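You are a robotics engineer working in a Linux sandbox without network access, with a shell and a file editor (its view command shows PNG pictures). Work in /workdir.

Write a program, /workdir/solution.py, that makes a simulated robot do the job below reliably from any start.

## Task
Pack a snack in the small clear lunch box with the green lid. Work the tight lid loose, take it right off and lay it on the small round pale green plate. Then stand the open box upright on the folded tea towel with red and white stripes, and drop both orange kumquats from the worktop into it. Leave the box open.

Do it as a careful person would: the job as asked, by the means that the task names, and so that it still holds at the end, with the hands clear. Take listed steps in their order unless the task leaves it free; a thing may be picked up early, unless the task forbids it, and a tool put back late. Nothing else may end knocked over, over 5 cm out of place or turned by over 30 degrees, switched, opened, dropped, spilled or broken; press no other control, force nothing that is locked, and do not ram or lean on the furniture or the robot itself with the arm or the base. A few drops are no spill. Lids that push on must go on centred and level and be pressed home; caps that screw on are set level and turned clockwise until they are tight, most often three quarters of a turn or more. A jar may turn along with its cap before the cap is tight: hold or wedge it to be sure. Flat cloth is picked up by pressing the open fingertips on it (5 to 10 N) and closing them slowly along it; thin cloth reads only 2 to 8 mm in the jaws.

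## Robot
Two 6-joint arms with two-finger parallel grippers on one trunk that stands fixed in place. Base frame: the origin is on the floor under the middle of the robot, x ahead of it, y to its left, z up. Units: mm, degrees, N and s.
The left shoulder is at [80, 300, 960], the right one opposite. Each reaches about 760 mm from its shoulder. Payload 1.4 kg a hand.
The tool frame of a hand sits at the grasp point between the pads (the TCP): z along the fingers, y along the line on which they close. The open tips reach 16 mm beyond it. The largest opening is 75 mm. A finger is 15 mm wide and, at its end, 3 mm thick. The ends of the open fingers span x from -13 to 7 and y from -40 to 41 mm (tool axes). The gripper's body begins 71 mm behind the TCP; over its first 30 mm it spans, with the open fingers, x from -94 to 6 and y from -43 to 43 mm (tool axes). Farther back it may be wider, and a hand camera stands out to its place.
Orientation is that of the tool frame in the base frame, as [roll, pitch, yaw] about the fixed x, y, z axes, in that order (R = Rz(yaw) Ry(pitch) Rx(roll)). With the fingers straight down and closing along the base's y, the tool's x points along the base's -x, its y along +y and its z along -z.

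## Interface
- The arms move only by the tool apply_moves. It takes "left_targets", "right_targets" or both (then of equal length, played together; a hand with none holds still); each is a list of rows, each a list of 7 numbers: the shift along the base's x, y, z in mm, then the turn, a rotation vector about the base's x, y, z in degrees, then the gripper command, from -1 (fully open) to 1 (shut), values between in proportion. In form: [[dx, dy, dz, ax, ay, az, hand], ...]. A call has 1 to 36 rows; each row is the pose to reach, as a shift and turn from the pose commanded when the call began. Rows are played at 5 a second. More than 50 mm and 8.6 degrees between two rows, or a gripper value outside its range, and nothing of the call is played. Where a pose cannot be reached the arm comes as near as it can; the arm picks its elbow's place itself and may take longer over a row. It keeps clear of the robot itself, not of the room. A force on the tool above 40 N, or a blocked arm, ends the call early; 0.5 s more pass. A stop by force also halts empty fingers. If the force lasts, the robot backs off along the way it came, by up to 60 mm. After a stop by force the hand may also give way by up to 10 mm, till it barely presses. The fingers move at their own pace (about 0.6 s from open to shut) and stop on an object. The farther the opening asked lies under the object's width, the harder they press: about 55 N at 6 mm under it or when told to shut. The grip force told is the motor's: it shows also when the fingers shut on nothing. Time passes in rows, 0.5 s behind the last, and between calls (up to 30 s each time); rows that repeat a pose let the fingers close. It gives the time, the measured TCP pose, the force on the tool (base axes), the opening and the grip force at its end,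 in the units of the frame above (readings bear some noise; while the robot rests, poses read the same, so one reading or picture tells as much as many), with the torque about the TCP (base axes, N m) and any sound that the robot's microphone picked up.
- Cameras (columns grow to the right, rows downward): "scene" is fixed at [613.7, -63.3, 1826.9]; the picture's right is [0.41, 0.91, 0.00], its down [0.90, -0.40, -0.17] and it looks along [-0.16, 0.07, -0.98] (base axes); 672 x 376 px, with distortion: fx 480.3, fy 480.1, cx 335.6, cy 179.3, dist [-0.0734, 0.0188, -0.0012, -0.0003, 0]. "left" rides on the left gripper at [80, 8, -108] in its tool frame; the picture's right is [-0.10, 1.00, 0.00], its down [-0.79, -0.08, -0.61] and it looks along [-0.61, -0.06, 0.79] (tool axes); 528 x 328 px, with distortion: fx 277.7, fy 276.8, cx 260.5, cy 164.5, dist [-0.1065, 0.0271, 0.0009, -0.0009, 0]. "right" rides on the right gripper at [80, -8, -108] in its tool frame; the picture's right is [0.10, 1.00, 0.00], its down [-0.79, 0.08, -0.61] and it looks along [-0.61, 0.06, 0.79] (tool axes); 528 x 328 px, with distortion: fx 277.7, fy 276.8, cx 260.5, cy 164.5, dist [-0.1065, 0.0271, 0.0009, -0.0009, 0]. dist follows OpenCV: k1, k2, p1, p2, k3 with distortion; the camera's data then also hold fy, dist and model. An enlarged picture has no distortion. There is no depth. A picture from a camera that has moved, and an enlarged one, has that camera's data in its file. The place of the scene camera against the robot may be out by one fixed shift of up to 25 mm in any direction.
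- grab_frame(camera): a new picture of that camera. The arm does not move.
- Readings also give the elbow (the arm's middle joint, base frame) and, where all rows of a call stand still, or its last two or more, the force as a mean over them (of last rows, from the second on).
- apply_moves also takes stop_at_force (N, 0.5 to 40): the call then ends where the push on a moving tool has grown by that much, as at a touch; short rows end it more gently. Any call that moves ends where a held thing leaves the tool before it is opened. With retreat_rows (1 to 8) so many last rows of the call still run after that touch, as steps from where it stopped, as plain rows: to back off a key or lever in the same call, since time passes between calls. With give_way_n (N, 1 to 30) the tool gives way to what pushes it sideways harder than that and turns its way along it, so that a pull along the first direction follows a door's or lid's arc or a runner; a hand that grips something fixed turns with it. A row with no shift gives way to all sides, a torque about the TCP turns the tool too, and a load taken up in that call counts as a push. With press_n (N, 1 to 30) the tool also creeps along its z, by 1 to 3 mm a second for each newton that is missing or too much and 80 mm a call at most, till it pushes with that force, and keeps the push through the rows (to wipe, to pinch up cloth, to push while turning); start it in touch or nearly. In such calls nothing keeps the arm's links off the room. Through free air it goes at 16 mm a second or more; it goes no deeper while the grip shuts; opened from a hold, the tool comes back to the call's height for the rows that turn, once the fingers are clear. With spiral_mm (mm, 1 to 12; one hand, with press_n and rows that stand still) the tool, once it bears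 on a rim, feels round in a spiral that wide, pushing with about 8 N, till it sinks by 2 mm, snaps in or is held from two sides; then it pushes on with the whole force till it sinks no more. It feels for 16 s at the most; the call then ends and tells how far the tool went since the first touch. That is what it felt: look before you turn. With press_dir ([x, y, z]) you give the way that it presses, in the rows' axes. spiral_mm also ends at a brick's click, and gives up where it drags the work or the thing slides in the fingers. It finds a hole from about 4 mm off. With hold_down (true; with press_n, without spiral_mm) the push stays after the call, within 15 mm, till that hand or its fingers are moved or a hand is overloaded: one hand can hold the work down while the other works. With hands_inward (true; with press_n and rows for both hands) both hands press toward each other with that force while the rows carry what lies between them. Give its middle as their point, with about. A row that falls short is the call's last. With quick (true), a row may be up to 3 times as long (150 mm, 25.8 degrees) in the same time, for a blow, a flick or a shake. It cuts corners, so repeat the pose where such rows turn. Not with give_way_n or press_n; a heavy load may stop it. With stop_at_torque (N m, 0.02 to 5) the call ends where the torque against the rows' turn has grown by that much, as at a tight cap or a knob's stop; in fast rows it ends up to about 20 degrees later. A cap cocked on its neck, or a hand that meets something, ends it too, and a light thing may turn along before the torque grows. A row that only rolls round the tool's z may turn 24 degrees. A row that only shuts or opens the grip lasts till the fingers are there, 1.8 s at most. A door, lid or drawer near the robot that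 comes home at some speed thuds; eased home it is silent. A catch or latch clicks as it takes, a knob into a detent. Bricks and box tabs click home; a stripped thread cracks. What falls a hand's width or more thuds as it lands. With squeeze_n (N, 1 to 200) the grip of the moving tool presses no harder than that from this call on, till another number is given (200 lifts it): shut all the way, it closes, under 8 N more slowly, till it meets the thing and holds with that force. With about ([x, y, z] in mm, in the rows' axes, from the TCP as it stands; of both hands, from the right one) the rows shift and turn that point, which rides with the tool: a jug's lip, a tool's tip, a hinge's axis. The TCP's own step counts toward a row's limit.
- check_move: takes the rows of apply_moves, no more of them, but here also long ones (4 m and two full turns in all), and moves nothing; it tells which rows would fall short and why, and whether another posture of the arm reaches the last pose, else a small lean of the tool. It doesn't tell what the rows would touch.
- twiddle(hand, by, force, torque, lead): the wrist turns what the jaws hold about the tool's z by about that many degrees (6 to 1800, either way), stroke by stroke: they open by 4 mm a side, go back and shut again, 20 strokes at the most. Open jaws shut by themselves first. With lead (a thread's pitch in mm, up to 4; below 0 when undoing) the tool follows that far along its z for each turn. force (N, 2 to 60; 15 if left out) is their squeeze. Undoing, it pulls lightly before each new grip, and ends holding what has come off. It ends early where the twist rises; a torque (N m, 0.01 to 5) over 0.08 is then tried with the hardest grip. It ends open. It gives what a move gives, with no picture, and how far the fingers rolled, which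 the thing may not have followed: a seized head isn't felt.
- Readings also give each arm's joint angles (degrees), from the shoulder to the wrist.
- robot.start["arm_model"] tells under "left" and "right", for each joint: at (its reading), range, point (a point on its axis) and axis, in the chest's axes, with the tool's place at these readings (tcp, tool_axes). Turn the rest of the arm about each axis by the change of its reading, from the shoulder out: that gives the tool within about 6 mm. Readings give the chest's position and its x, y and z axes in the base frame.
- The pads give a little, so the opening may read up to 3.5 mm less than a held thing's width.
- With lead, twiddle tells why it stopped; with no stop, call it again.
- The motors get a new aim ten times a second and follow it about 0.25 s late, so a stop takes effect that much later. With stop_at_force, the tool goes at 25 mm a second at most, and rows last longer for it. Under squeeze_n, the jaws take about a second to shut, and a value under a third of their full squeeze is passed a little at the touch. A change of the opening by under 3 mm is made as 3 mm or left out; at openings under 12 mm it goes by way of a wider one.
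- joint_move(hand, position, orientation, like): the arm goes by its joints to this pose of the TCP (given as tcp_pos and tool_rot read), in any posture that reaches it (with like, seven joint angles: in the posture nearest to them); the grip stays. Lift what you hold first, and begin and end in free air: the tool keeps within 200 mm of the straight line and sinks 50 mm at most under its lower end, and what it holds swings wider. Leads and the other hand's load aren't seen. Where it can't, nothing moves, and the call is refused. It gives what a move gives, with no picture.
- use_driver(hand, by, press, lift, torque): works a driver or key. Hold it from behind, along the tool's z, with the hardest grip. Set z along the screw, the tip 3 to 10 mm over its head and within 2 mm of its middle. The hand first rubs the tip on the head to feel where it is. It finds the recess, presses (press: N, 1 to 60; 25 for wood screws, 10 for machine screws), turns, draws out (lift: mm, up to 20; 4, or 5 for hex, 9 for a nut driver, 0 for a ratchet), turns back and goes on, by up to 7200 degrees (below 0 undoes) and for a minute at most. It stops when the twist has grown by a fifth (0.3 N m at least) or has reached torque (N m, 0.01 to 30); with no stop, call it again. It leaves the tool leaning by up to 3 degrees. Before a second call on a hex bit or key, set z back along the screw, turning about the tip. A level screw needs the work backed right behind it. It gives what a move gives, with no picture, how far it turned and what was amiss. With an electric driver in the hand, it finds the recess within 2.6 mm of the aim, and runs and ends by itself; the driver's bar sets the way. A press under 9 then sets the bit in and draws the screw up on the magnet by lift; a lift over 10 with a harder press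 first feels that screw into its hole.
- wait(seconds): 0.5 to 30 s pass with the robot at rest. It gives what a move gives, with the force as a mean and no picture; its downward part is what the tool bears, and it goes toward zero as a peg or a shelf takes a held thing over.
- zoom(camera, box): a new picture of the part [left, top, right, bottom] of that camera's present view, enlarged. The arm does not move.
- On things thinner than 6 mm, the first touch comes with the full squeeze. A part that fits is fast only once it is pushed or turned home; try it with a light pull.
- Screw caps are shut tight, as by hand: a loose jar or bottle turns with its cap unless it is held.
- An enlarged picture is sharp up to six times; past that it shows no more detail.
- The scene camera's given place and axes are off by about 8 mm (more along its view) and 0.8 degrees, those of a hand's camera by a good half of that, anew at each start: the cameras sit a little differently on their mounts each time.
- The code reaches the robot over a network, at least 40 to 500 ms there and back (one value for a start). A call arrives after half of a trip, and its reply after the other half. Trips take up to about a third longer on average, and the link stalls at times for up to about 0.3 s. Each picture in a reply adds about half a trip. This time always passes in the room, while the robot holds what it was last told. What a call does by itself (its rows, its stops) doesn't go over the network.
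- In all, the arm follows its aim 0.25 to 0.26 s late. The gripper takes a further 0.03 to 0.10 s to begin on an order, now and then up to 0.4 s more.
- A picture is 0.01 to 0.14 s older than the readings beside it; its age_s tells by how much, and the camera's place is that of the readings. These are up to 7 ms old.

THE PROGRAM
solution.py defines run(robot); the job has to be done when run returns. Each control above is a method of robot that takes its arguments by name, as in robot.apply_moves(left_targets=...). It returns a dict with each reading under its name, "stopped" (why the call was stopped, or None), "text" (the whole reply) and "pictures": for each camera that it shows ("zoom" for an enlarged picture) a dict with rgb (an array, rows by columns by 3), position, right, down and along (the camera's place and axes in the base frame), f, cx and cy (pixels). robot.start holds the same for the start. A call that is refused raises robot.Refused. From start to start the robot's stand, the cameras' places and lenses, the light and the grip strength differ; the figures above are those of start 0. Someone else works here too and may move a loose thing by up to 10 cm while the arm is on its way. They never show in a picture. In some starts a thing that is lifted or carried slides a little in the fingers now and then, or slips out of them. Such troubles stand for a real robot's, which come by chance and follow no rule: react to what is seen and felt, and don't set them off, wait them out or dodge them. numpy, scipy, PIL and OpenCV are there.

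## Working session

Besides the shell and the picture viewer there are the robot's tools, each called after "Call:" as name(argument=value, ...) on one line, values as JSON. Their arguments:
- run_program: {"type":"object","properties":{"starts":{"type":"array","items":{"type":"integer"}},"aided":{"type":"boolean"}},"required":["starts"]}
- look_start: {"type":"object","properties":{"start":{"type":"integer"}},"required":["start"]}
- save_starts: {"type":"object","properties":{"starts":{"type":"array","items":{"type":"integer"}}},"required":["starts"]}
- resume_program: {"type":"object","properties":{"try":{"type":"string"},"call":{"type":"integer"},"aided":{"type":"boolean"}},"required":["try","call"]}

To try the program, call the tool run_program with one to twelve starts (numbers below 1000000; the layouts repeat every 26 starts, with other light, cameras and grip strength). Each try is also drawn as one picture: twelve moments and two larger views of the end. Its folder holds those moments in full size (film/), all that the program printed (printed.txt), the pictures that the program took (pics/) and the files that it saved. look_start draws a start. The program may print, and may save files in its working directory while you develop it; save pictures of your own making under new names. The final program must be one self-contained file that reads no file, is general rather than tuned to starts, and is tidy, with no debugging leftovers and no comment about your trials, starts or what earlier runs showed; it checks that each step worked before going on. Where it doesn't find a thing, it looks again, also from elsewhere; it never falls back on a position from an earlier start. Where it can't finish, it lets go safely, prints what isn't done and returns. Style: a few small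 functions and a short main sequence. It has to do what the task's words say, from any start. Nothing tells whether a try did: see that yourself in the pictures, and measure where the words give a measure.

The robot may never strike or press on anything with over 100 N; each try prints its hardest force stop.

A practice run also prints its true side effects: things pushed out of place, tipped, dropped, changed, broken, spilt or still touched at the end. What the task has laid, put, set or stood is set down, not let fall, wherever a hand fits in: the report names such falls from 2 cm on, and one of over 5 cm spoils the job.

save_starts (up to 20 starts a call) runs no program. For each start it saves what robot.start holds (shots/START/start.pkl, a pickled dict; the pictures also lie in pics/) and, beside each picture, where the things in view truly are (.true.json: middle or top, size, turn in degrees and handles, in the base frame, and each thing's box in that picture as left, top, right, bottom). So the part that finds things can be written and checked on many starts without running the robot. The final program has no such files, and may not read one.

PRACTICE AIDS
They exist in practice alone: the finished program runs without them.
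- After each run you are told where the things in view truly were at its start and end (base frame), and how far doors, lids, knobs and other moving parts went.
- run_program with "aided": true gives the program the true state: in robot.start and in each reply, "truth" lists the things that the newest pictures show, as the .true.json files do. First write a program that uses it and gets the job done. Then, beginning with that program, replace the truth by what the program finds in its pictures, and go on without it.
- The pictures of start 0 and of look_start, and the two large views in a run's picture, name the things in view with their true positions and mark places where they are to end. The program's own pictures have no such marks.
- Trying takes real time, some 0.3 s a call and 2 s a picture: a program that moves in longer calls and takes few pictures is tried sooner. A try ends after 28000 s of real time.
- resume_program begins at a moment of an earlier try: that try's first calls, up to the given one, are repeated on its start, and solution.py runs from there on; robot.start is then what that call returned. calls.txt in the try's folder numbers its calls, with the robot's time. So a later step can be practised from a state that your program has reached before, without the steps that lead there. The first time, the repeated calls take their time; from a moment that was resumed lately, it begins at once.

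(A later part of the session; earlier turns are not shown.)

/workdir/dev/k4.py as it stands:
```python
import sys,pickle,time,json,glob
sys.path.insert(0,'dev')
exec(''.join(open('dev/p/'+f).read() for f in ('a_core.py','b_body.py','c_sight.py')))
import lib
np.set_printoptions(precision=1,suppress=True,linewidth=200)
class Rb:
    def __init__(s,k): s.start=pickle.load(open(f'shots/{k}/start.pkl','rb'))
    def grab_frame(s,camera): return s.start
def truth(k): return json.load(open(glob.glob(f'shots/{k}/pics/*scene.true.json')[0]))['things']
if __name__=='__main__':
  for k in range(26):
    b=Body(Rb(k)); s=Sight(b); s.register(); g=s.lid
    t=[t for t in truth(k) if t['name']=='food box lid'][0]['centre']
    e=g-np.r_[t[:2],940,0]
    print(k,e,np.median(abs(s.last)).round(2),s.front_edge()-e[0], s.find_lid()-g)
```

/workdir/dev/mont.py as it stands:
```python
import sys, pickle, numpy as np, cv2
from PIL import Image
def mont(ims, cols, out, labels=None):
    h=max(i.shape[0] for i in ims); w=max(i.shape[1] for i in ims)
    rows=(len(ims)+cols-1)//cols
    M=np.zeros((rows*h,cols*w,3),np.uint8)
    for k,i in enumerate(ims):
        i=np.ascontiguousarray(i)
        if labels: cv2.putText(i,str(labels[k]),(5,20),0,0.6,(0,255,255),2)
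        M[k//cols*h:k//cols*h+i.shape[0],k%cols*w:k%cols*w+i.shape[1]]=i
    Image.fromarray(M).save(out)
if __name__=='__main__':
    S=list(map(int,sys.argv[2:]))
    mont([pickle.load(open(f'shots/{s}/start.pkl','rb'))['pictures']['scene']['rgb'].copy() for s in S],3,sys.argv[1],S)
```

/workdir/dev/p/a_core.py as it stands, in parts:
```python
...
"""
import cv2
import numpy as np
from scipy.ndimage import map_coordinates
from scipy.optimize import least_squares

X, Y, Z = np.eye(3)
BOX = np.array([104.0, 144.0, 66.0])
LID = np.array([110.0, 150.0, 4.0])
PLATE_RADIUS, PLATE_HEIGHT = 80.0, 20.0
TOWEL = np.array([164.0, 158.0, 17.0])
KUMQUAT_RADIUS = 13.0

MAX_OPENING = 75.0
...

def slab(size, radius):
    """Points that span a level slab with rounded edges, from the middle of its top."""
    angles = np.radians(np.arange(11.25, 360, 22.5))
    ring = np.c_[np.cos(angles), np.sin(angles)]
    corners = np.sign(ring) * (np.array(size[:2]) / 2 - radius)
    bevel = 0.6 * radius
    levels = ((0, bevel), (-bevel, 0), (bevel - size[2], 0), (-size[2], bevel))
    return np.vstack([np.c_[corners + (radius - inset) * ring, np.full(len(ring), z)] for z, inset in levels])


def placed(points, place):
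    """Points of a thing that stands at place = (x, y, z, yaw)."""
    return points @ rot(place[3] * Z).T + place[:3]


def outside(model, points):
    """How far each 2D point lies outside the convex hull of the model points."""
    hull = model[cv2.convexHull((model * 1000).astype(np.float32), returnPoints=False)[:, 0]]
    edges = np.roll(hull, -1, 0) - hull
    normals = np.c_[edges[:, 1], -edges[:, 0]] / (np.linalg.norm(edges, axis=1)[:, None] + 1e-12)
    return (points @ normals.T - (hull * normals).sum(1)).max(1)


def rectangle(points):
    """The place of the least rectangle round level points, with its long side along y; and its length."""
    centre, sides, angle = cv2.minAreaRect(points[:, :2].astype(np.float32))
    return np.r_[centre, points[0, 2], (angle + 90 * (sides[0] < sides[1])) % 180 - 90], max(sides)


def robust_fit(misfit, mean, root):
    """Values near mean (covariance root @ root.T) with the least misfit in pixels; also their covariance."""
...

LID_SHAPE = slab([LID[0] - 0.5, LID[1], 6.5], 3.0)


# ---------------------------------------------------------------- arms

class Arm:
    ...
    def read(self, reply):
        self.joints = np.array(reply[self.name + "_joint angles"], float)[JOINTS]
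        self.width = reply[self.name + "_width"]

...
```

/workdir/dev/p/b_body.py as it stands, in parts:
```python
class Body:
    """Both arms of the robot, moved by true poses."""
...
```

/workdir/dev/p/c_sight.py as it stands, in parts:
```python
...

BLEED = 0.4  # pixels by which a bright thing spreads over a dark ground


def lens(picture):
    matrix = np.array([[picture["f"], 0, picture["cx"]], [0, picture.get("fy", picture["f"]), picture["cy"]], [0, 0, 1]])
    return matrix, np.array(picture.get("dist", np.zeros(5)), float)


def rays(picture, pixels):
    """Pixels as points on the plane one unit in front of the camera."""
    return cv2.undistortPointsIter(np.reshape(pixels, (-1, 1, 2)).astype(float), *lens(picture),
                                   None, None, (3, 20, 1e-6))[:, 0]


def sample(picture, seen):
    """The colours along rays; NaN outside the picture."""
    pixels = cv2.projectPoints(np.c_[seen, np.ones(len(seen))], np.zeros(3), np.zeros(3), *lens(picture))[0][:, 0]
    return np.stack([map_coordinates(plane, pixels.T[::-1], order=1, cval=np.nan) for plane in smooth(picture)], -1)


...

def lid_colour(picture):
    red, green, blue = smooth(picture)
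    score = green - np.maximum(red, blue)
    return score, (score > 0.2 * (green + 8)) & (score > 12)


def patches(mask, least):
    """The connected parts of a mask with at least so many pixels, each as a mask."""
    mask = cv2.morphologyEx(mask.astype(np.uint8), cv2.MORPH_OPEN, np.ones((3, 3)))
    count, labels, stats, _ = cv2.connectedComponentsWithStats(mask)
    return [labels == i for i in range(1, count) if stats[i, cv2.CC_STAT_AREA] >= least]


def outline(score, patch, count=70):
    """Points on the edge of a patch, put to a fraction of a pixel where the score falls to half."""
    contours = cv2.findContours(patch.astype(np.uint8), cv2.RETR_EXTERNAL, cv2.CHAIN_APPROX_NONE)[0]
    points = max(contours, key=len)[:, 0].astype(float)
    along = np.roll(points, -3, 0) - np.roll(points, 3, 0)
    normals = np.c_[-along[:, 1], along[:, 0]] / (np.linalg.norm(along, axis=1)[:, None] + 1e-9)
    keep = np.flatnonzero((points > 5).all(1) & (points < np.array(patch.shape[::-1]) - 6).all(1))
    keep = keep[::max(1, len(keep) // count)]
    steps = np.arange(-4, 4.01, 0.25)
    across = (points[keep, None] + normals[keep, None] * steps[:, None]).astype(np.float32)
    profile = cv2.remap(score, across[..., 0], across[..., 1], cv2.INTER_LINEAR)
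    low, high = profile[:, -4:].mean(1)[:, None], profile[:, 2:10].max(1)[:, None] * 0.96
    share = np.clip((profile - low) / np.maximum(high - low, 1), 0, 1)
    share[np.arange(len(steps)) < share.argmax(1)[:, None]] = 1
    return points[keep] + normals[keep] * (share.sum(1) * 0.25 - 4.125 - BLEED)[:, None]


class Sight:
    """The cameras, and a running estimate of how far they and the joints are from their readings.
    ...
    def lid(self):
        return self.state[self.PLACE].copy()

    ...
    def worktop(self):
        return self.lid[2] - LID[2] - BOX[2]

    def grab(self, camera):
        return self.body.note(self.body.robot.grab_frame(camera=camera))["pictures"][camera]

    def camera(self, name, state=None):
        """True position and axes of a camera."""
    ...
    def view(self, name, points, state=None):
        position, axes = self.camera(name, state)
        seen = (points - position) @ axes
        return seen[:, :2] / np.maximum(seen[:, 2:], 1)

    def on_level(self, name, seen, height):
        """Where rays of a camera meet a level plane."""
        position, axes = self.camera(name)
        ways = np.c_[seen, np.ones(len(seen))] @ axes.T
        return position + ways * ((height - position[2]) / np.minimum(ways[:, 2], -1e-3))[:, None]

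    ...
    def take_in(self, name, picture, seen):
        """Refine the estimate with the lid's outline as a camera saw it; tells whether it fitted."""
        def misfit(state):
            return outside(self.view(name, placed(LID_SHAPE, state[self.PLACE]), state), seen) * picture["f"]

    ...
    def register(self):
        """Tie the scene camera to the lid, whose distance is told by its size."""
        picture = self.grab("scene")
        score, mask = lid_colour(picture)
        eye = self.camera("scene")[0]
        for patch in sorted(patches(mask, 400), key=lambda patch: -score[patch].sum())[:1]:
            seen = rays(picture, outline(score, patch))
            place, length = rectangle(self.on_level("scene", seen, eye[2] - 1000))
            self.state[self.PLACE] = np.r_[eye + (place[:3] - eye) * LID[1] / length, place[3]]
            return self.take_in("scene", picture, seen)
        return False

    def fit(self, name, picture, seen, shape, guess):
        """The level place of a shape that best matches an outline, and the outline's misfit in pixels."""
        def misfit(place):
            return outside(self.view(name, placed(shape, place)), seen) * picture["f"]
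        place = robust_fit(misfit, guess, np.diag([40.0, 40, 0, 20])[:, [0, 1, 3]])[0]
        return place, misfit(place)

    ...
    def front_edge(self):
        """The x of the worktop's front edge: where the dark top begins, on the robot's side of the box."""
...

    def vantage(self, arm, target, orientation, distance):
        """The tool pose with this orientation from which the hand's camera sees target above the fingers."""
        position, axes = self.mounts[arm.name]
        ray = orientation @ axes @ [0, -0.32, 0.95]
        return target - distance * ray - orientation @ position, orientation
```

View /workdir/dev/v.png

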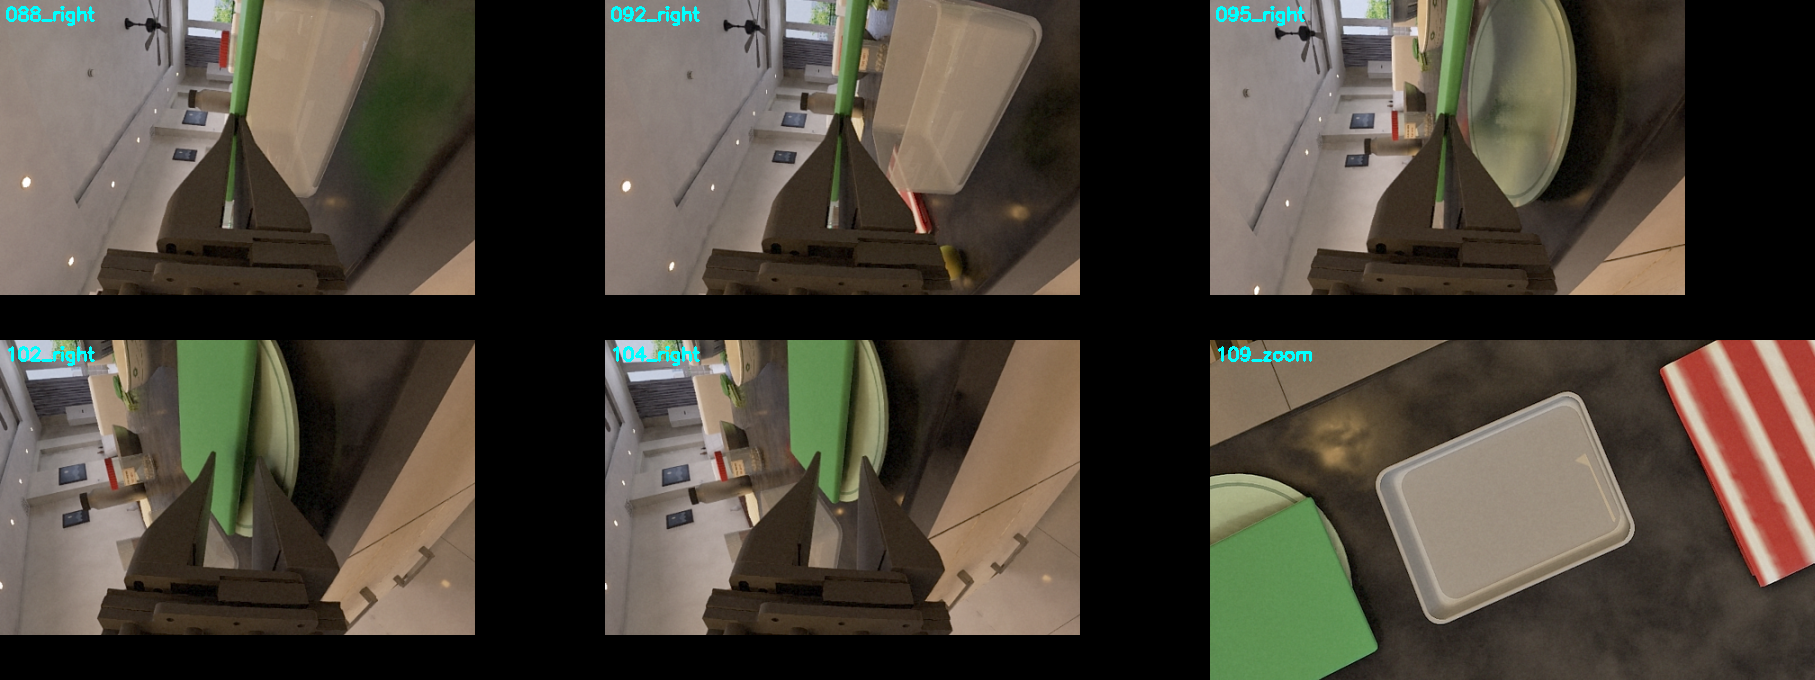

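```bash
cd /workdir && python3 - <<'EOF'
import re
a=open('dev/p/a_core.py').read()
a=a.replace('''import cv2
import numpy as np
from scipy.ndimage import map_coordinates
''','''from collections import namedtuple

import cv2
import numpy as np
''')
a=a.replace('''BOX = np.array([104.0, 144.0, 66.0])
LID = np.array([110.0, 150.0, 4.0])
PLATE_RADIUS, PLATE_HEIGHT = 80.0, 20.0
TOWEL = np.array([164.0, 158.0, 17.0])
KUMQUAT_RADIUS = 13.0
''','''BOX = np.array([104.0, 144.0, 66.0])        # sizes of the things
LID = np.array([110.0, 150.0, 4.0])
PLATE = np.array([160.0, 160.0, 20.0])
TOWEL = np.array([162.0, 160.0, 17.0])
KUMQUAT = np.array([26.0, 26.0, 26.0])
''')
old=a[a.index('def slab('):a.index('def placed(')]
a=a.replace(old,'''def slab(size, radius, bevel):
    """Points that span a level slab with round corners and bevelled edges, from the middle of its top."""
    angles = np.radians(np.arange(5.625, 360, 11.25))
    ring = np.c_[np.cos(angles), np.sin(angles)]
    corners = np.sign(ring) * (np.array(size[:2]) / 2 - radius)
    levels = ((0, bevel), (-bevel, 0), (bevel - size[2], 0), (-size[2], bevel))
    return np.vstack([np.c_[corners + (radius - inset) * ring, np.full(len(ring), z)] for z, inset in levels])


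''')
a=a.replace('''LID_SHAPE = slab([LID[0] - 0.5, LID[1], 6.5], 3.0)


''','')
open('dev/p/a_core.py','w').write(a)

c=open('dev/p/c_sight.py').read()
old=c[c.index('def sample('):c.index('def patches(')]
c=c.replace(old,'''def planes(picture):
    return cv2.split(cv2.GaussianBlur(picture["rgb"].astype(np.float32), (0, 0), 0.7))


def green_colour(red, green, blue):
    score = green - np.maximum(red, blue)
    return score, (score > 0.2 * (green + 8)) & (score > 12)


def pale_green_colour(red, green, blue):
    return green, (green > 70) & (green > 0.9 * red) & (green < 1.25 * red) & (blue < 0.8 * green)


def milky_colour(red, green, blue):
    return blue, (blue > 48) & (blue > 0.76 * green) & (green > 0.75 * red) & (green < 1.15 * red)


def red_stripes(red, green, blue):
    stripes = ((red > 70) & (green < 0.45 * red)).astype(np.uint8)
    return red, cv2.morphologyEx(stripes, cv2.MORPH_CLOSE, cv2.getStructuringElement(cv2.MORPH_ELLIPSE, (25, 25))) > 0


def orange_colour(red, green, blue):
    return red - blue, (red - blue > 45) & (blue < 0.42 * red) & (green > 0.5 * red) & (green < red)


Kind = namedtuple("Kind", "name colour shape height")
THE_LID = Kind("lid", green_colour, slab(LID + [-0.5, 0, 2.5], 3, 1.8), BOX[2] + LID[2])
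THE_BOX = Kind("box", milky_colour, slab(BOX, 10, 1), BOX[2])
THE_PLATE = Kind("plate", pale_green_colour, slab(PLATE * [1, 1, 0.2], 80, 1), PLATE[2])
THE_TOWEL = Kind("tea towel", red_stripes, slab(TOWEL, 4, 3), TOWEL[2])
A_KUMQUAT = Kind("kumquat", orange_colour, slab(KUMQUAT, 13, 8), KUMQUAT[2])


''')
c=c.replace('placed(LID_SHAPE,','placed(THE_LID.shape,').replace('lid_colour(picture)','THE_LID.colour(*planes(picture))')
old=c[c.index('    def fit('):c.index('    def vantage(')]
c=c.replace(old,'''    def match(self, name, picture, seen, shape, top):
        """The level place of a shape that best fits an outline; None if the outline is of something else."""
        def misfit(place):
            return outside(self.view(name, placed(shape, place)), seen) * picture["f"]

        guess, length = rectangle(self.on_level(name, seen, top))
        if not 0.6 < length / np.ptp(shape[:, 1]) < 2.5:
            return None
        place = robust_fit(misfit, guess, np.diag([40.0, 40, 0, 20])[:, [0, 1, 3]])[0]
        fitting = seen[abs(misfit(place)) < (1.3 if name == "scene" else 2.6)]
        self.last = len(fitting) / len(seen), area(fitting) / area(self.view(name, placed(shape, place)))
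        if len(fitting) > 0.5 * len(seen) and area(fitting) > 0.35 * area(self.view(name, placed(shape, place))):
            return place
        return None

    def find(self, kind, name="scene", height=None):
        """The places of all things of a kind that a camera now sees, with their tops so high over the worktop."""
        picture = self.grab(name)
        score, mask = kind.colour(*planes(picture))
        top = self.worktop + (height or kind.height)
        places = []
        for patch in patches(mask, np.prod(np.ptp(kind.shape[:, :2], axis=0)) / 25):
            pixels = outline(score, patch)
            middle = self.on_level(name, rays(picture, np.argwhere(patch).mean(0)[::-1]), top)[0]
            if len(pixels) > 12 and (abs(middle - WORK_AREA[0]) < WORK_AREA[1]).all():
                places.append(self.match(name, picture, rays(picture, pixels), kind.shape, top))
        return [place for place in places if place is not None]

''')
c=c.replace('''BLEED = 0.4  # pixels by which a bright thing spreads over a dark ground
''','''BLEED = 0.4                                     # pixels by which a bright thing spreads over a dark ground
WORK_AREA = (630, 0, 900), (170, 550, 300)      # middle and half size of the space that the hands can work in
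''')
open('dev/p/c_sight.py','w').write(c)
a=open('dev/p/a_core.py').read()
a=a.replace('''def rectangle(''','''def area(points):
    return cv2.contourArea(cv2.convexHull((points * 1000).astype(np.float32))) if len(points) > 2 else 0.0


def rectangle(''')
open('dev/p/a_core.py','w').write(a)
EOF
cat > dev/k10.py <<'EOF'
import sys; sys.path.insert(0,'dev')
from k4 import *
_m=Sight.match
LOG=[]
def match(s,*a):
    s.last=None; r=_m(s,*a); LOG.append((r is not None,None if s.last is None else tuple(np.round(s.last,2)))); return r
Sight.match=match
for k in range(26):
    b=Body(Rb(k)); s=Sight(b); s.register(); T=truth(k)
    t=[t for t in T if t['name']=='food box lid'][0]['centre']; dy=t[1]+130
    e=s.lid[:2]-t[:2]; out=[]
    for kind,trs in ((THE_LID,[(620,-130)]),(THE_PLATE,[(600,-330)]),(THE_TOWEL,[(660,70)]),(A_KUMQUAT,[(530,-30),(529,50)]),(THE_BOX,[(620,-130)])):
        LOG.clear(); t0=time.time(); f=s.find(kind)
        o=[]
        for p in f:
            d=min((p[:2]-e-np.add(x,(0,dy)) for x in trs),key=np.linalg.norm); o.append('(%.1f %.1f%s)'%(*d,' %.0f'%p[3] if kind is THE_TOWEL else ''))
        out.append(kind.name[:3]+' '+''.join(o)+' '+' '.join('%s%.2f/%.2f'%('+-'[not l[0]],*l[1]) for l in LOG if l[1]))
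    print(k,' | '.join(out))
EOF
python3 dev/k10.py
```

```text
0 lid (0.0 0.0) +1.00/1.00 | pla (-0.0 -1.4) +0.94/1.00 | tea (-0.6 5.7 -90) +0.74/0.88 | kum (-0.9 1.0)(-1.2 0.4) +1.00/0.93 +0.97/0.87 | box  
1 lid (0.0 0.0) +1.00/1.01 | pla (-2.8 -2.7) +1.00/1.02 | tea (0.5 6.8 90) +0.73/0.85 | kum (0.1 1.4)(-0.5 2.3) +1.00/0.90 +0.91/0.75 | box  
2 lid (0.0 -0.0) +1.00/1.00 | pla (-1.1 -1.3) +0.92/0.76 | tea (-0.2 5.4 -90) +0.72/0.85 | kum (-0.0 0.2)(-1.2 0.8) +1.00/1.00 +1.00/0.88 | box  -0.10/0.09
3 lid (0.0 -0.0) +1.00/1.01 | pla (0.6 0.9) +1.00/1.00 | tea  -0.47/0.86 | kum (-0.9 0.3)(-0.4 0.3) -0.55/0.15 -0.45/0.92 -0.07/0.00 +0.95/0.91 +1.00/1.02 | box  -0.25/0.76
4 lid (0.0 -0.0) +1.00/1.01 | pla (1.6 -0.5) +1.00/0.96 | tea (-1.9 -3.1 -90) +0.52/0.87 | kum (-1.6 -0.6)(-1.7 -0.8) +1.00/0.94 +1.00/1.08 | box  -0.12/0.01
5 lid (0.0 -0.0) +1.00/1.00 | pla (-2.7 -1.4) +0.80/0.98 | tea  -0.50/0.82 | kum (-0.4 1.9)(-2.5 1.6) +1.00/0.94 +1.00/0.79 | box  Traceback (most recent call last):
  File "/workdir/dev/k10.py", line 13, in <module>
    LOG.clear(); t0=time.time(); f=s.find(kind)
                                   ~~~~~~^^^^^^
  File "<string>", line 425, in find
  File "<string>", line 294, in outline
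cv2.error: OpenCV(4.12.0) /io/opencv/modules/imgproc/src/imgwarp.cpp:1703: error: (-215:Assertion failed) !_map1.empty() in function 'remap'
```

```bash
cd /workdir && cat > dev/k11.py <<'EOF'
import sys; sys.path.insert(0,'dev')
from k4 import *
from mont import mont
ims=[]
for k in (0,3,5,4):
    b=Body(Rb(k)); s=Sight(b); s.register(); T=truth(k)
    t=[t for t in T if t['name']=='food box lid'][0]['centre']; dy=t[1]+130; e=s.lid[:2]-t[:2]
    pic=b.robot.start['pictures']['scene']
    score,mask=THE_TOWEL.colour(*planes(pic))
    px=lambda P: cv2.projectPoints(np.c_[s.view('scene',P),np.ones(len(P))],np.zeros(3),np.zeros(3),*lens(pic))[0][:,0]
    M=px(placed(THE_TOWEL.shape,np.r_[660+e[0],70+dy+e[1],s.worktop+17,0]))
    u,v=(M.mean(0)-65).astype(int); u=max(u,0); v=max(v,0)
    im=cv2.resize(pic['rgb'][v:v+130,u:u+130],None,fx=3.4,fy=3.4,interpolation=cv2.INTER_CUBIC)
    cv2.polylines(im,[cv2.convexHull(((M-[u,v]+.5)*3.4).astype(np.int32))],True,(0,255,0),1)
    for p in patches(mask,500):
        for q in outline(score,p): cv2.circle(im,tuple(((q-[u,v]+.5)*3.4).astype(int)),1,(0,200,255),-1)
    ims.append(np.pad(im,((0,442-im.shape[0]),(0,442-im.shape[1]),(0,0))))
mont(ims,4,'dev/v.png',list('0354'))
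EOF
python3 dev/k11.py
```

```text
(no output)
```

View /workdir/dev/v.png

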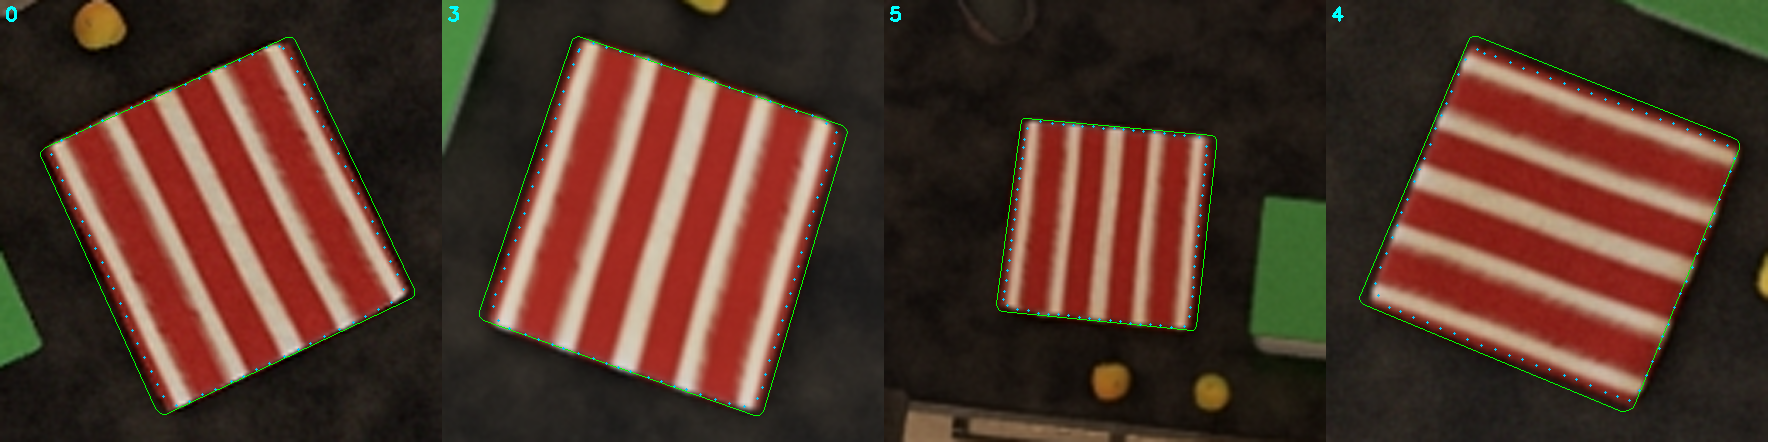

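```bash
cd /workdir && python3 - <<'EOF'
c=open('dev/p/c_sight.py').read()
old=c[c.index('def red_stripes('):c.index('def orange_colour(')]
c=c.replace(old,'''def red_stripes(red, green, blue):
    stripes = ((red > 55) & (green < 0.55 * red) & (blue > 0.55 * green)).astype(np.uint8)
    cloth = cv2.morphologyEx(stripes, cv2.MORPH_CLOSE, cv2.getStructuringElement(cv2.MORPH_ELLIPSE, (25, 25)))
    return cloth * np.float32(100), cloth > 0


''')
c=c.replace('TOWEL, 4, 3','TOWEL, 5, 4')
c=c.replace('''    keep = keep[::max(1, len(keep) // count)]
''','''    keep = keep[::max(1, len(keep) // count)]
    if len(keep) < 12:
        return None
''')
c=c.replace('''        fitting = seen[abs(misfit(place)) < (1.3 if name == "scene" else 2.6)]
''','''        pixel = np.linalg.norm(place[:3] - self.camera(name)[0]) / picture["f"]
        fitting = seen[abs(misfit(place)) * pixel < 2.5 + length / 100]
''')
c=c.replace('''            if len(pixels) > 12 and (abs(middle - WORK_AREA[0]) < WORK_AREA[1]).all():''','''            if pixels is not None and middle[0] > self.front and np.linalg.norm(middle[:2]) < REACH:''')
c=c.replace('''BLEED = 0.4                                     # pixels by which a bright thing spreads over a dark ground
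WORK_AREA = (630, 0, 900), (170, 550, 300)      # middle and half size of the space that the hands can work in
''','''BLEED = 0.4     # pixels by which a bright thing spreads over a dark ground
REACH = 850     # things farther from the robot are not looked at
''')
c=c.replace('''def planes(''','''def pixels_of(picture, seen):
    return cv2.projectPoints(np.c_[seen, np.ones(len(seen))], np.zeros(3), np.zeros(3), *lens(picture))[0][:, 0]


def planes(''')
c=c.replace('''    def match(''','''    def front_edge(self, picture):
        """The x of the worktop's front edge: where the dark top begins, on the robot's side of the box."""
        xs, ys = self.lid[0] + np.arange(-260.0, -50, 2), self.lid[1] + np.arange(-350.0, 450, 8)
        grid = np.stack([*np.meshgrid(xs, ys), np.full((len(ys), len(xs)), self.worktop)], -1)
        pixels = pixels_of(picture, self.view("scene", grid.reshape(-1, 3))).reshape(len(ys), -1, 2)
        grey = cv2.remap(np.log(10 + planes(picture)[1]), pixels.astype(np.float32), None, cv2.INTER_LINEAR,
                         borderMode=cv2.BORDER_REPLICATE)
        return xs[2 + (grey[:, :-3] - grey[:, 3:]).clip(-0.5, 0.5).mean(0).argmax()]

    def match(''')
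c=c.replace('''            return self.take_in("scene", picture, seen)
        return False''','''            fitted = self.take_in("scene", picture, seen)
            self.front = self.front_edge(picture)
            return fitted
        return False''')
open('dev/p/c_sight.py','w').write(c)
EOF
sed -i 's/^TOWEL = np.array(\[162.0, 160.0, 17.0\])/TOWEL = np.array([162.0, 158.0, 17.0])/' dev/p/a_core.py; sed -i "s/    print(k,' | '.join(out))/    print(k,'%.0f'%(s.front-e[0]),' | '.join(out))/" dev/k10.py; python3 dev/k10.py
```

```text
0 500 lid (0.0 0.0) +1.00/1.00 | pla (-0.0 -1.4) +0.95/1.00 | tea (-0.4 1.2 -89) +0.81/0.97 | kum (-0.9 1.0)(-1.2 0.4) +1.00/0.93 +1.00/0.87 | box  
1 498 lid (0.0 0.0) +1.00/1.01 | pla (-2.8 -2.7) +1.00/1.02 | tea (0.2 0.8 89) +0.88/1.00 | kum (0.1 1.4)(-0.5 2.3) +1.00/0.90 +0.88/0.74 | box  
2 500 lid (0.0 -0.0) +1.00/1.00 | pla (-1.1 -1.3) +0.92/0.76 | tea (-0.1 0.9 90) +0.76/1.00 | kum (-0.0 0.2)(-1.2 0.8) +1.00/1.00 +1.00/0.88 | box  
3 504 lid (0.0 -0.0) +1.00/1.01 | pla (0.6 0.9) +1.00/1.00 | tea (-0.6 -0.3 -90) +0.88/1.01 | kum (-0.9 0.3)(-0.4 0.3) +1.00/0.91 +1.00/1.02 | box  
4 500 lid (0.0 -0.0) +1.00/1.01 | pla (1.6 -0.5) +1.00/0.96 | tea (-2.2 0.1 -89) +0.88/0.99 | kum (-1.6 -0.6)(-1.7 -0.8) +1.00/0.94 +1.00/1.08 | box  
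5 492 lid (0.0 -0.0) +1.00/1.00 | pla (-2.7 -1.4) +0.80/0.98 | tea (-0.1 0.9 90) +0.95/1.00 | kum (-0.4 1.9)(-2.5 1.6) +1.00/0.94 +1.00/0.79 | box  
6 490 lid (0.0 -0.0) +1.00/1.01 | pla (-3.9 -0.1) +0.78/0.94 | tea (-0.0 0.7 89) +0.95/0.99 | kum (-1.2 2.0)(0.6 2.6) +1.00/0.89 +1.00/1.06 | box  -0.52/0.08
7 500 lid (0.0 0.0) +1.00/1.01 | pla (0.4 -3.0) +1.00/1.02 | tea (-3.2 -0.6 -90) +0.85/0.96 | kum (-2.7 -0.5)(-2.9 -0.3) +1.00/1.00 +1.00/0.89 | box  
8 500 lid (0.0 -0.0) +1.00/1.01 | pla (-3.2 -0.1) +0.94/1.00 | tea (0.2 0.7 90) +0.97/1.01 | kum (0.2 1.9)(-1.5 1.7) +1.00/1.08 +1.00/0.93 | box  
9 494 lid (-0.0 -0.0) +1.00/1.01 | pla (2.3 -3.4) +0.68/0.97 | tea (-4.5 1.7 -88) +0.74/0.95 | kum (-3.8 -0.7)(-3.8 -0.8) +1.00/0.92 +1.00/0.77 | box  
10 500 lid (0.0 -0.0) +1.00/1.01 | pla (-1.6 0.0) +1.00/1.01 | tea (0.8 1.8 -90) +0.96/1.01 | kum (-1.6 1.8)(-0.3 2.5) +1.00/0.91 +1.00/1.08 | box  
11 500 lid (-0.0 0.0) +1.00/1.01 | pla (-2.0 -2.7) +1.00/1.01 | tea (-0.5 0.0 90) +0.99/0.99 | kum (-0.8 1.3)(-1.9 0.8) +1.00/1.02 +1.00/0.92 | box  -0.13/0.02 -0.49/0.16
12 498 lid (0.0 -0.0) +1.00/1.01 | pla (-1.6 -2.0) +0.93/1.01 | tea (-2.4 1.6 -90) +0.91/1.00 | kum (-3.2 0.7)(-2.0 1.7) +1.00/0.82 +1.00/1.01 | box  
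13 486 lid (-0.0 0.0) +1.00/1.00 | pla (-0.3 -2.4) +1.00/1.01 | tea (-3.2 2.7 -90) +0.77/0.93 | kum (-2.7 0.2)(-3.1 0.2) +1.00/0.95 +1.00/0.77 | box  -0.53/0.08
14 486 lid (-0.0 0.0) +1.00/1.00 | pla (0.0 -1.4) +0.90/1.00 | tea (-1.1 0.2 -90) +0.81/0.98 | kum (-2.1 0.9)(-1.4 0.9) +0.79/0.70 +1.00/0.94 | box  -0.52/0.07
15 502 lid (-0.0 0.0) +1.00/1.01 | pla (-1.4 0.3) +1.00/0.67 | tea (1.4 1.5 90) +0.73/0.96 | kum (1.6 0.4)(0.8 0.5) +1.00/0.99 +1.00/0.90 | box  
16 502 lid (0.0 0.0) +1.00/1.01 | pla (1.9 0.7) +1.00/0.71 | tea (-1.2 2.6 -89) +0.75/1.00 | kum (-1.8 0.3)(-1.2 0.0)(-7.1 -262.2) +1.00/0.98 +1.00/0.89 +0.64/0.70 | box  
17 498 lid (0.0 0.0) +1.00/1.00 | pla (-3.2 -1.7) +0.76/0.95 | tea (0.0 3.1 90) +0.76/0.99 | kum (-0.3 2.9)(-1.6 2.4) +1.00/0.93 +1.00/0.78 | box  
18 486 lid (0.0 -0.0) +1.00/1.01 | pla (0.1 -0.8) +0.74/0.88 | tea (-2.7 1.2 -90) +0.89/0.98 | kum (-3.0 0.5)(-2.5 0.9) +1.00/0.90 +1.00/1.05 | box  
19 502 lid (-0.0 -0.0) +1.00/1.01 | pla (-1.6 -1.1) +0.98/0.79 | tea (2.7 4.8 90) +0.68/0.98 | kum (0.5 3.1)(-0.2 2.9) +1.00/0.90 +0.97/0.78 | box  
20 500 lid (0.0 0.0) +1.00/1.01 | pla (-0.9 -0.6) +1.00/0.72 | tea (-1.5 2.3 -90) +0.92/1.02 | kum (-1.1 1.3)(-2.2 1.4) +1.00/1.01 +1.00/0.84 | box  -0.19/0.17
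21 498 lid (-0.0 0.0) +1.00/1.01 | pla (-2.5 -1.9) +0.85/0.49 | tea (-1.5 4.2 90) +0.73/0.94 | kum (-1.8 1.6)(-2.1 1.6) +1.00/0.95 +1.00/0.83 | box  
22 496 lid (-0.0 -0.0) +1.00/1.00 | pla (-2.7 -0.0) +0.84/0.98 | tea (-1.7 3.9 -90) +0.95/1.03 | kum (-1.7 3.3)(-3.2 2.7) +1.00/0.99 +1.00/0.82 | box  
23 492 lid (0.0 -0.0) +1.00/1.01 | pla (-2.9 -1.4) +0.96/1.02 | tea (0.9 -0.9 89) +0.85/0.99 | kum (-0.8 2.2)(1.1 1.9) +1.00/0.89 +1.00/1.02 | box  
24 488 lid (0.0 0.0) +1.00/1.00 | pla (-3.0 -1.6) +0.93/1.00 | tea (0.1 0.2 89) +0.83/0.98 | kum (-1.5 1.8)(0.3 1.8) +1.00/0.83 +1.00/0.98 | box  
25 500 lid (-0.0 0.0) +1.00/1.01 | pla (-0.9 -1.2) +1.00/0.63 | tea (-1.6 3.6 90) +0.73/0.99 | kum (-2.3 2.5)(-2.1 1.4) +1.00/0.92 +0.98/0.82 | box  
```

```bash
cd /workdir && cat > dev/k12.py <<'EOF'
import sys; sys.path.insert(0,'dev')
from k4 import *
from mont import mont
ims=[]
for k in range(26):
    b=Body(Rb(k)); s=Sight(b); s.register()
    pic=b.robot.start['pictures']['scene']; P=planes(pic)
    score,mask=A_KUMQUAT.colour(*P); o=[]
    for p in patches(mask,12):
        m=s.on_level('scene',rays(pic,np.argwhere(p).mean(0)[::-1]),s.worktop+26)[0]
        if m[0]>s.front and np.linalg.norm(m[:2])<850:
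            c=np.array([np.median(x[p]) for x in P]); o.append('%s n%d c%s b/r %.2f'%(m[:2].round().astype(int),p.sum(),c.astype(int),c[2]/c[0]))
            if k in (16,0,15,1) :
                v,u=np.argwhere(p).mean(0).astype(int); ims.append(cv2.resize(pic['rgb'][v-20:v+20,u-20:u+20],None,fx=4,fy=4,interpolation=cv2.INTER_CUBIC))
    print(k,' | '.join(o))
mont(ims,10,'dev/v.png',['']*len(ims))
EOF
python3 dev/k12.py
```

```text
0 [541  54] n175 c[144 103  37] b/r 0.26 | [541 -25] n167 c[134 113  37] b/r 0.28
1 [538 150] n123 c[144  96  36] b/r 0.25 | [536  70] n102 c[148 111  37] b/r 0.25
2 [529  77] n213 c[159 104  35] b/r 0.22 | [529  -2] n197 c[156 122  39] b/r 0.25
3 [533 -26] n172 c[148 136  48] b/r 0.33 | [534  53] n207 c[154 119  43] b/r 0.28
4 [562  86] n189 c[133 100  34] b/r 0.26 | [562 164] n216 c[135  90  32] b/r 0.24
5 [536 101] n107 c[124  79  28] b/r 0.23 | [535  21] n96 c[113  89  29] b/r 0.26
6 [516 -28] n171 c[125  95  34] b/r 0.28 | [517  51] n206 c[133  84  31] b/r 0.23
7 [530 137] n189 c[134  90  31] b/r 0.24 | [530  58] n167 c[133 108  35] b/r 0.27
8 [525 116] n217 c[151  96  32] b/r 0.22 | [524  36] n175 c[151 109  37] b/r 0.24
9 [531  35] n177 c[134  81  28] b/r 0.21 | [532 -44] n156 c[127  93  28] b/r 0.22
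10 [525  62] n188 c[154 118  38] b/r 0.25 | [527 142] n237 c[153 100  34] b/r 0.22
11 [522 108] n208 c[169 112  41] b/r 0.25 | [521  28] n180 c[170 130  46] b/r 0.27
12 [525 -40] n150 c[141 109  35] b/r 0.25 | [527  40] n196 c[147  98  34] b/r 0.23
13 [528 145] n180 c[124  79  29] b/r 0.23 | [528  66] n145 c[123  91  29] b/r 0.24
14 [536   9] n143 c[136 104  35] b/r 0.26 | [537  88] n181 c[150  96  35] b/r 0.23
15 [529  44] n200 c[138  95  36] b/r 0.26 | [529 -35] n179 c[135 110  38] b/r 0.28
16 [543 154] n206 c[149  98  33] b/r 0.23 | [544  75] n192 c[141 114  36] b/r 0.26 | [ 537 -183] n115 c[88 66 35] b/r 0.40
17 [527 111] n144 c[133  83  29] b/r 0.22 | [526  31] n133 c[129  96  31] b/r 0.24
18 [530 -33] n170 c[117  86  28] b/r 0.24 | [530  47] n203 c[124  77  28] b/r 0.23
19 [539 172] n170 c[132  87  30] b/r 0.23 | [539  93] n157 c[129 103  34] b/r 0.27
20 [517 100] n215 c[174 108  40] b/r 0.23 | [515  21] n171 c[177 128  45] b/r 0.25
21 [532 104] n165 c[114  74  26] b/r 0.24 | [532  25] n151 c[119  90  29] b/r 0.25
22 [519 120] n122 c[141  92  31] b/r 0.22 | [518  40] n107 c[136 106  34] b/r 0.26
23 [526  11] n171 c[128  91  28] b/r 0.22 | [528  90] n190 c[131  76  26] b/r 0.20
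24 [530  10] n153 c[129  98  31] b/r 0.25 | [532  89] n182 c[133  86  30] b/r 0.23
25 [511 106] n186 c[135  85  29] b/r 0.22 | [512  26] n170 c[127  99  31] b/r 0.25
```

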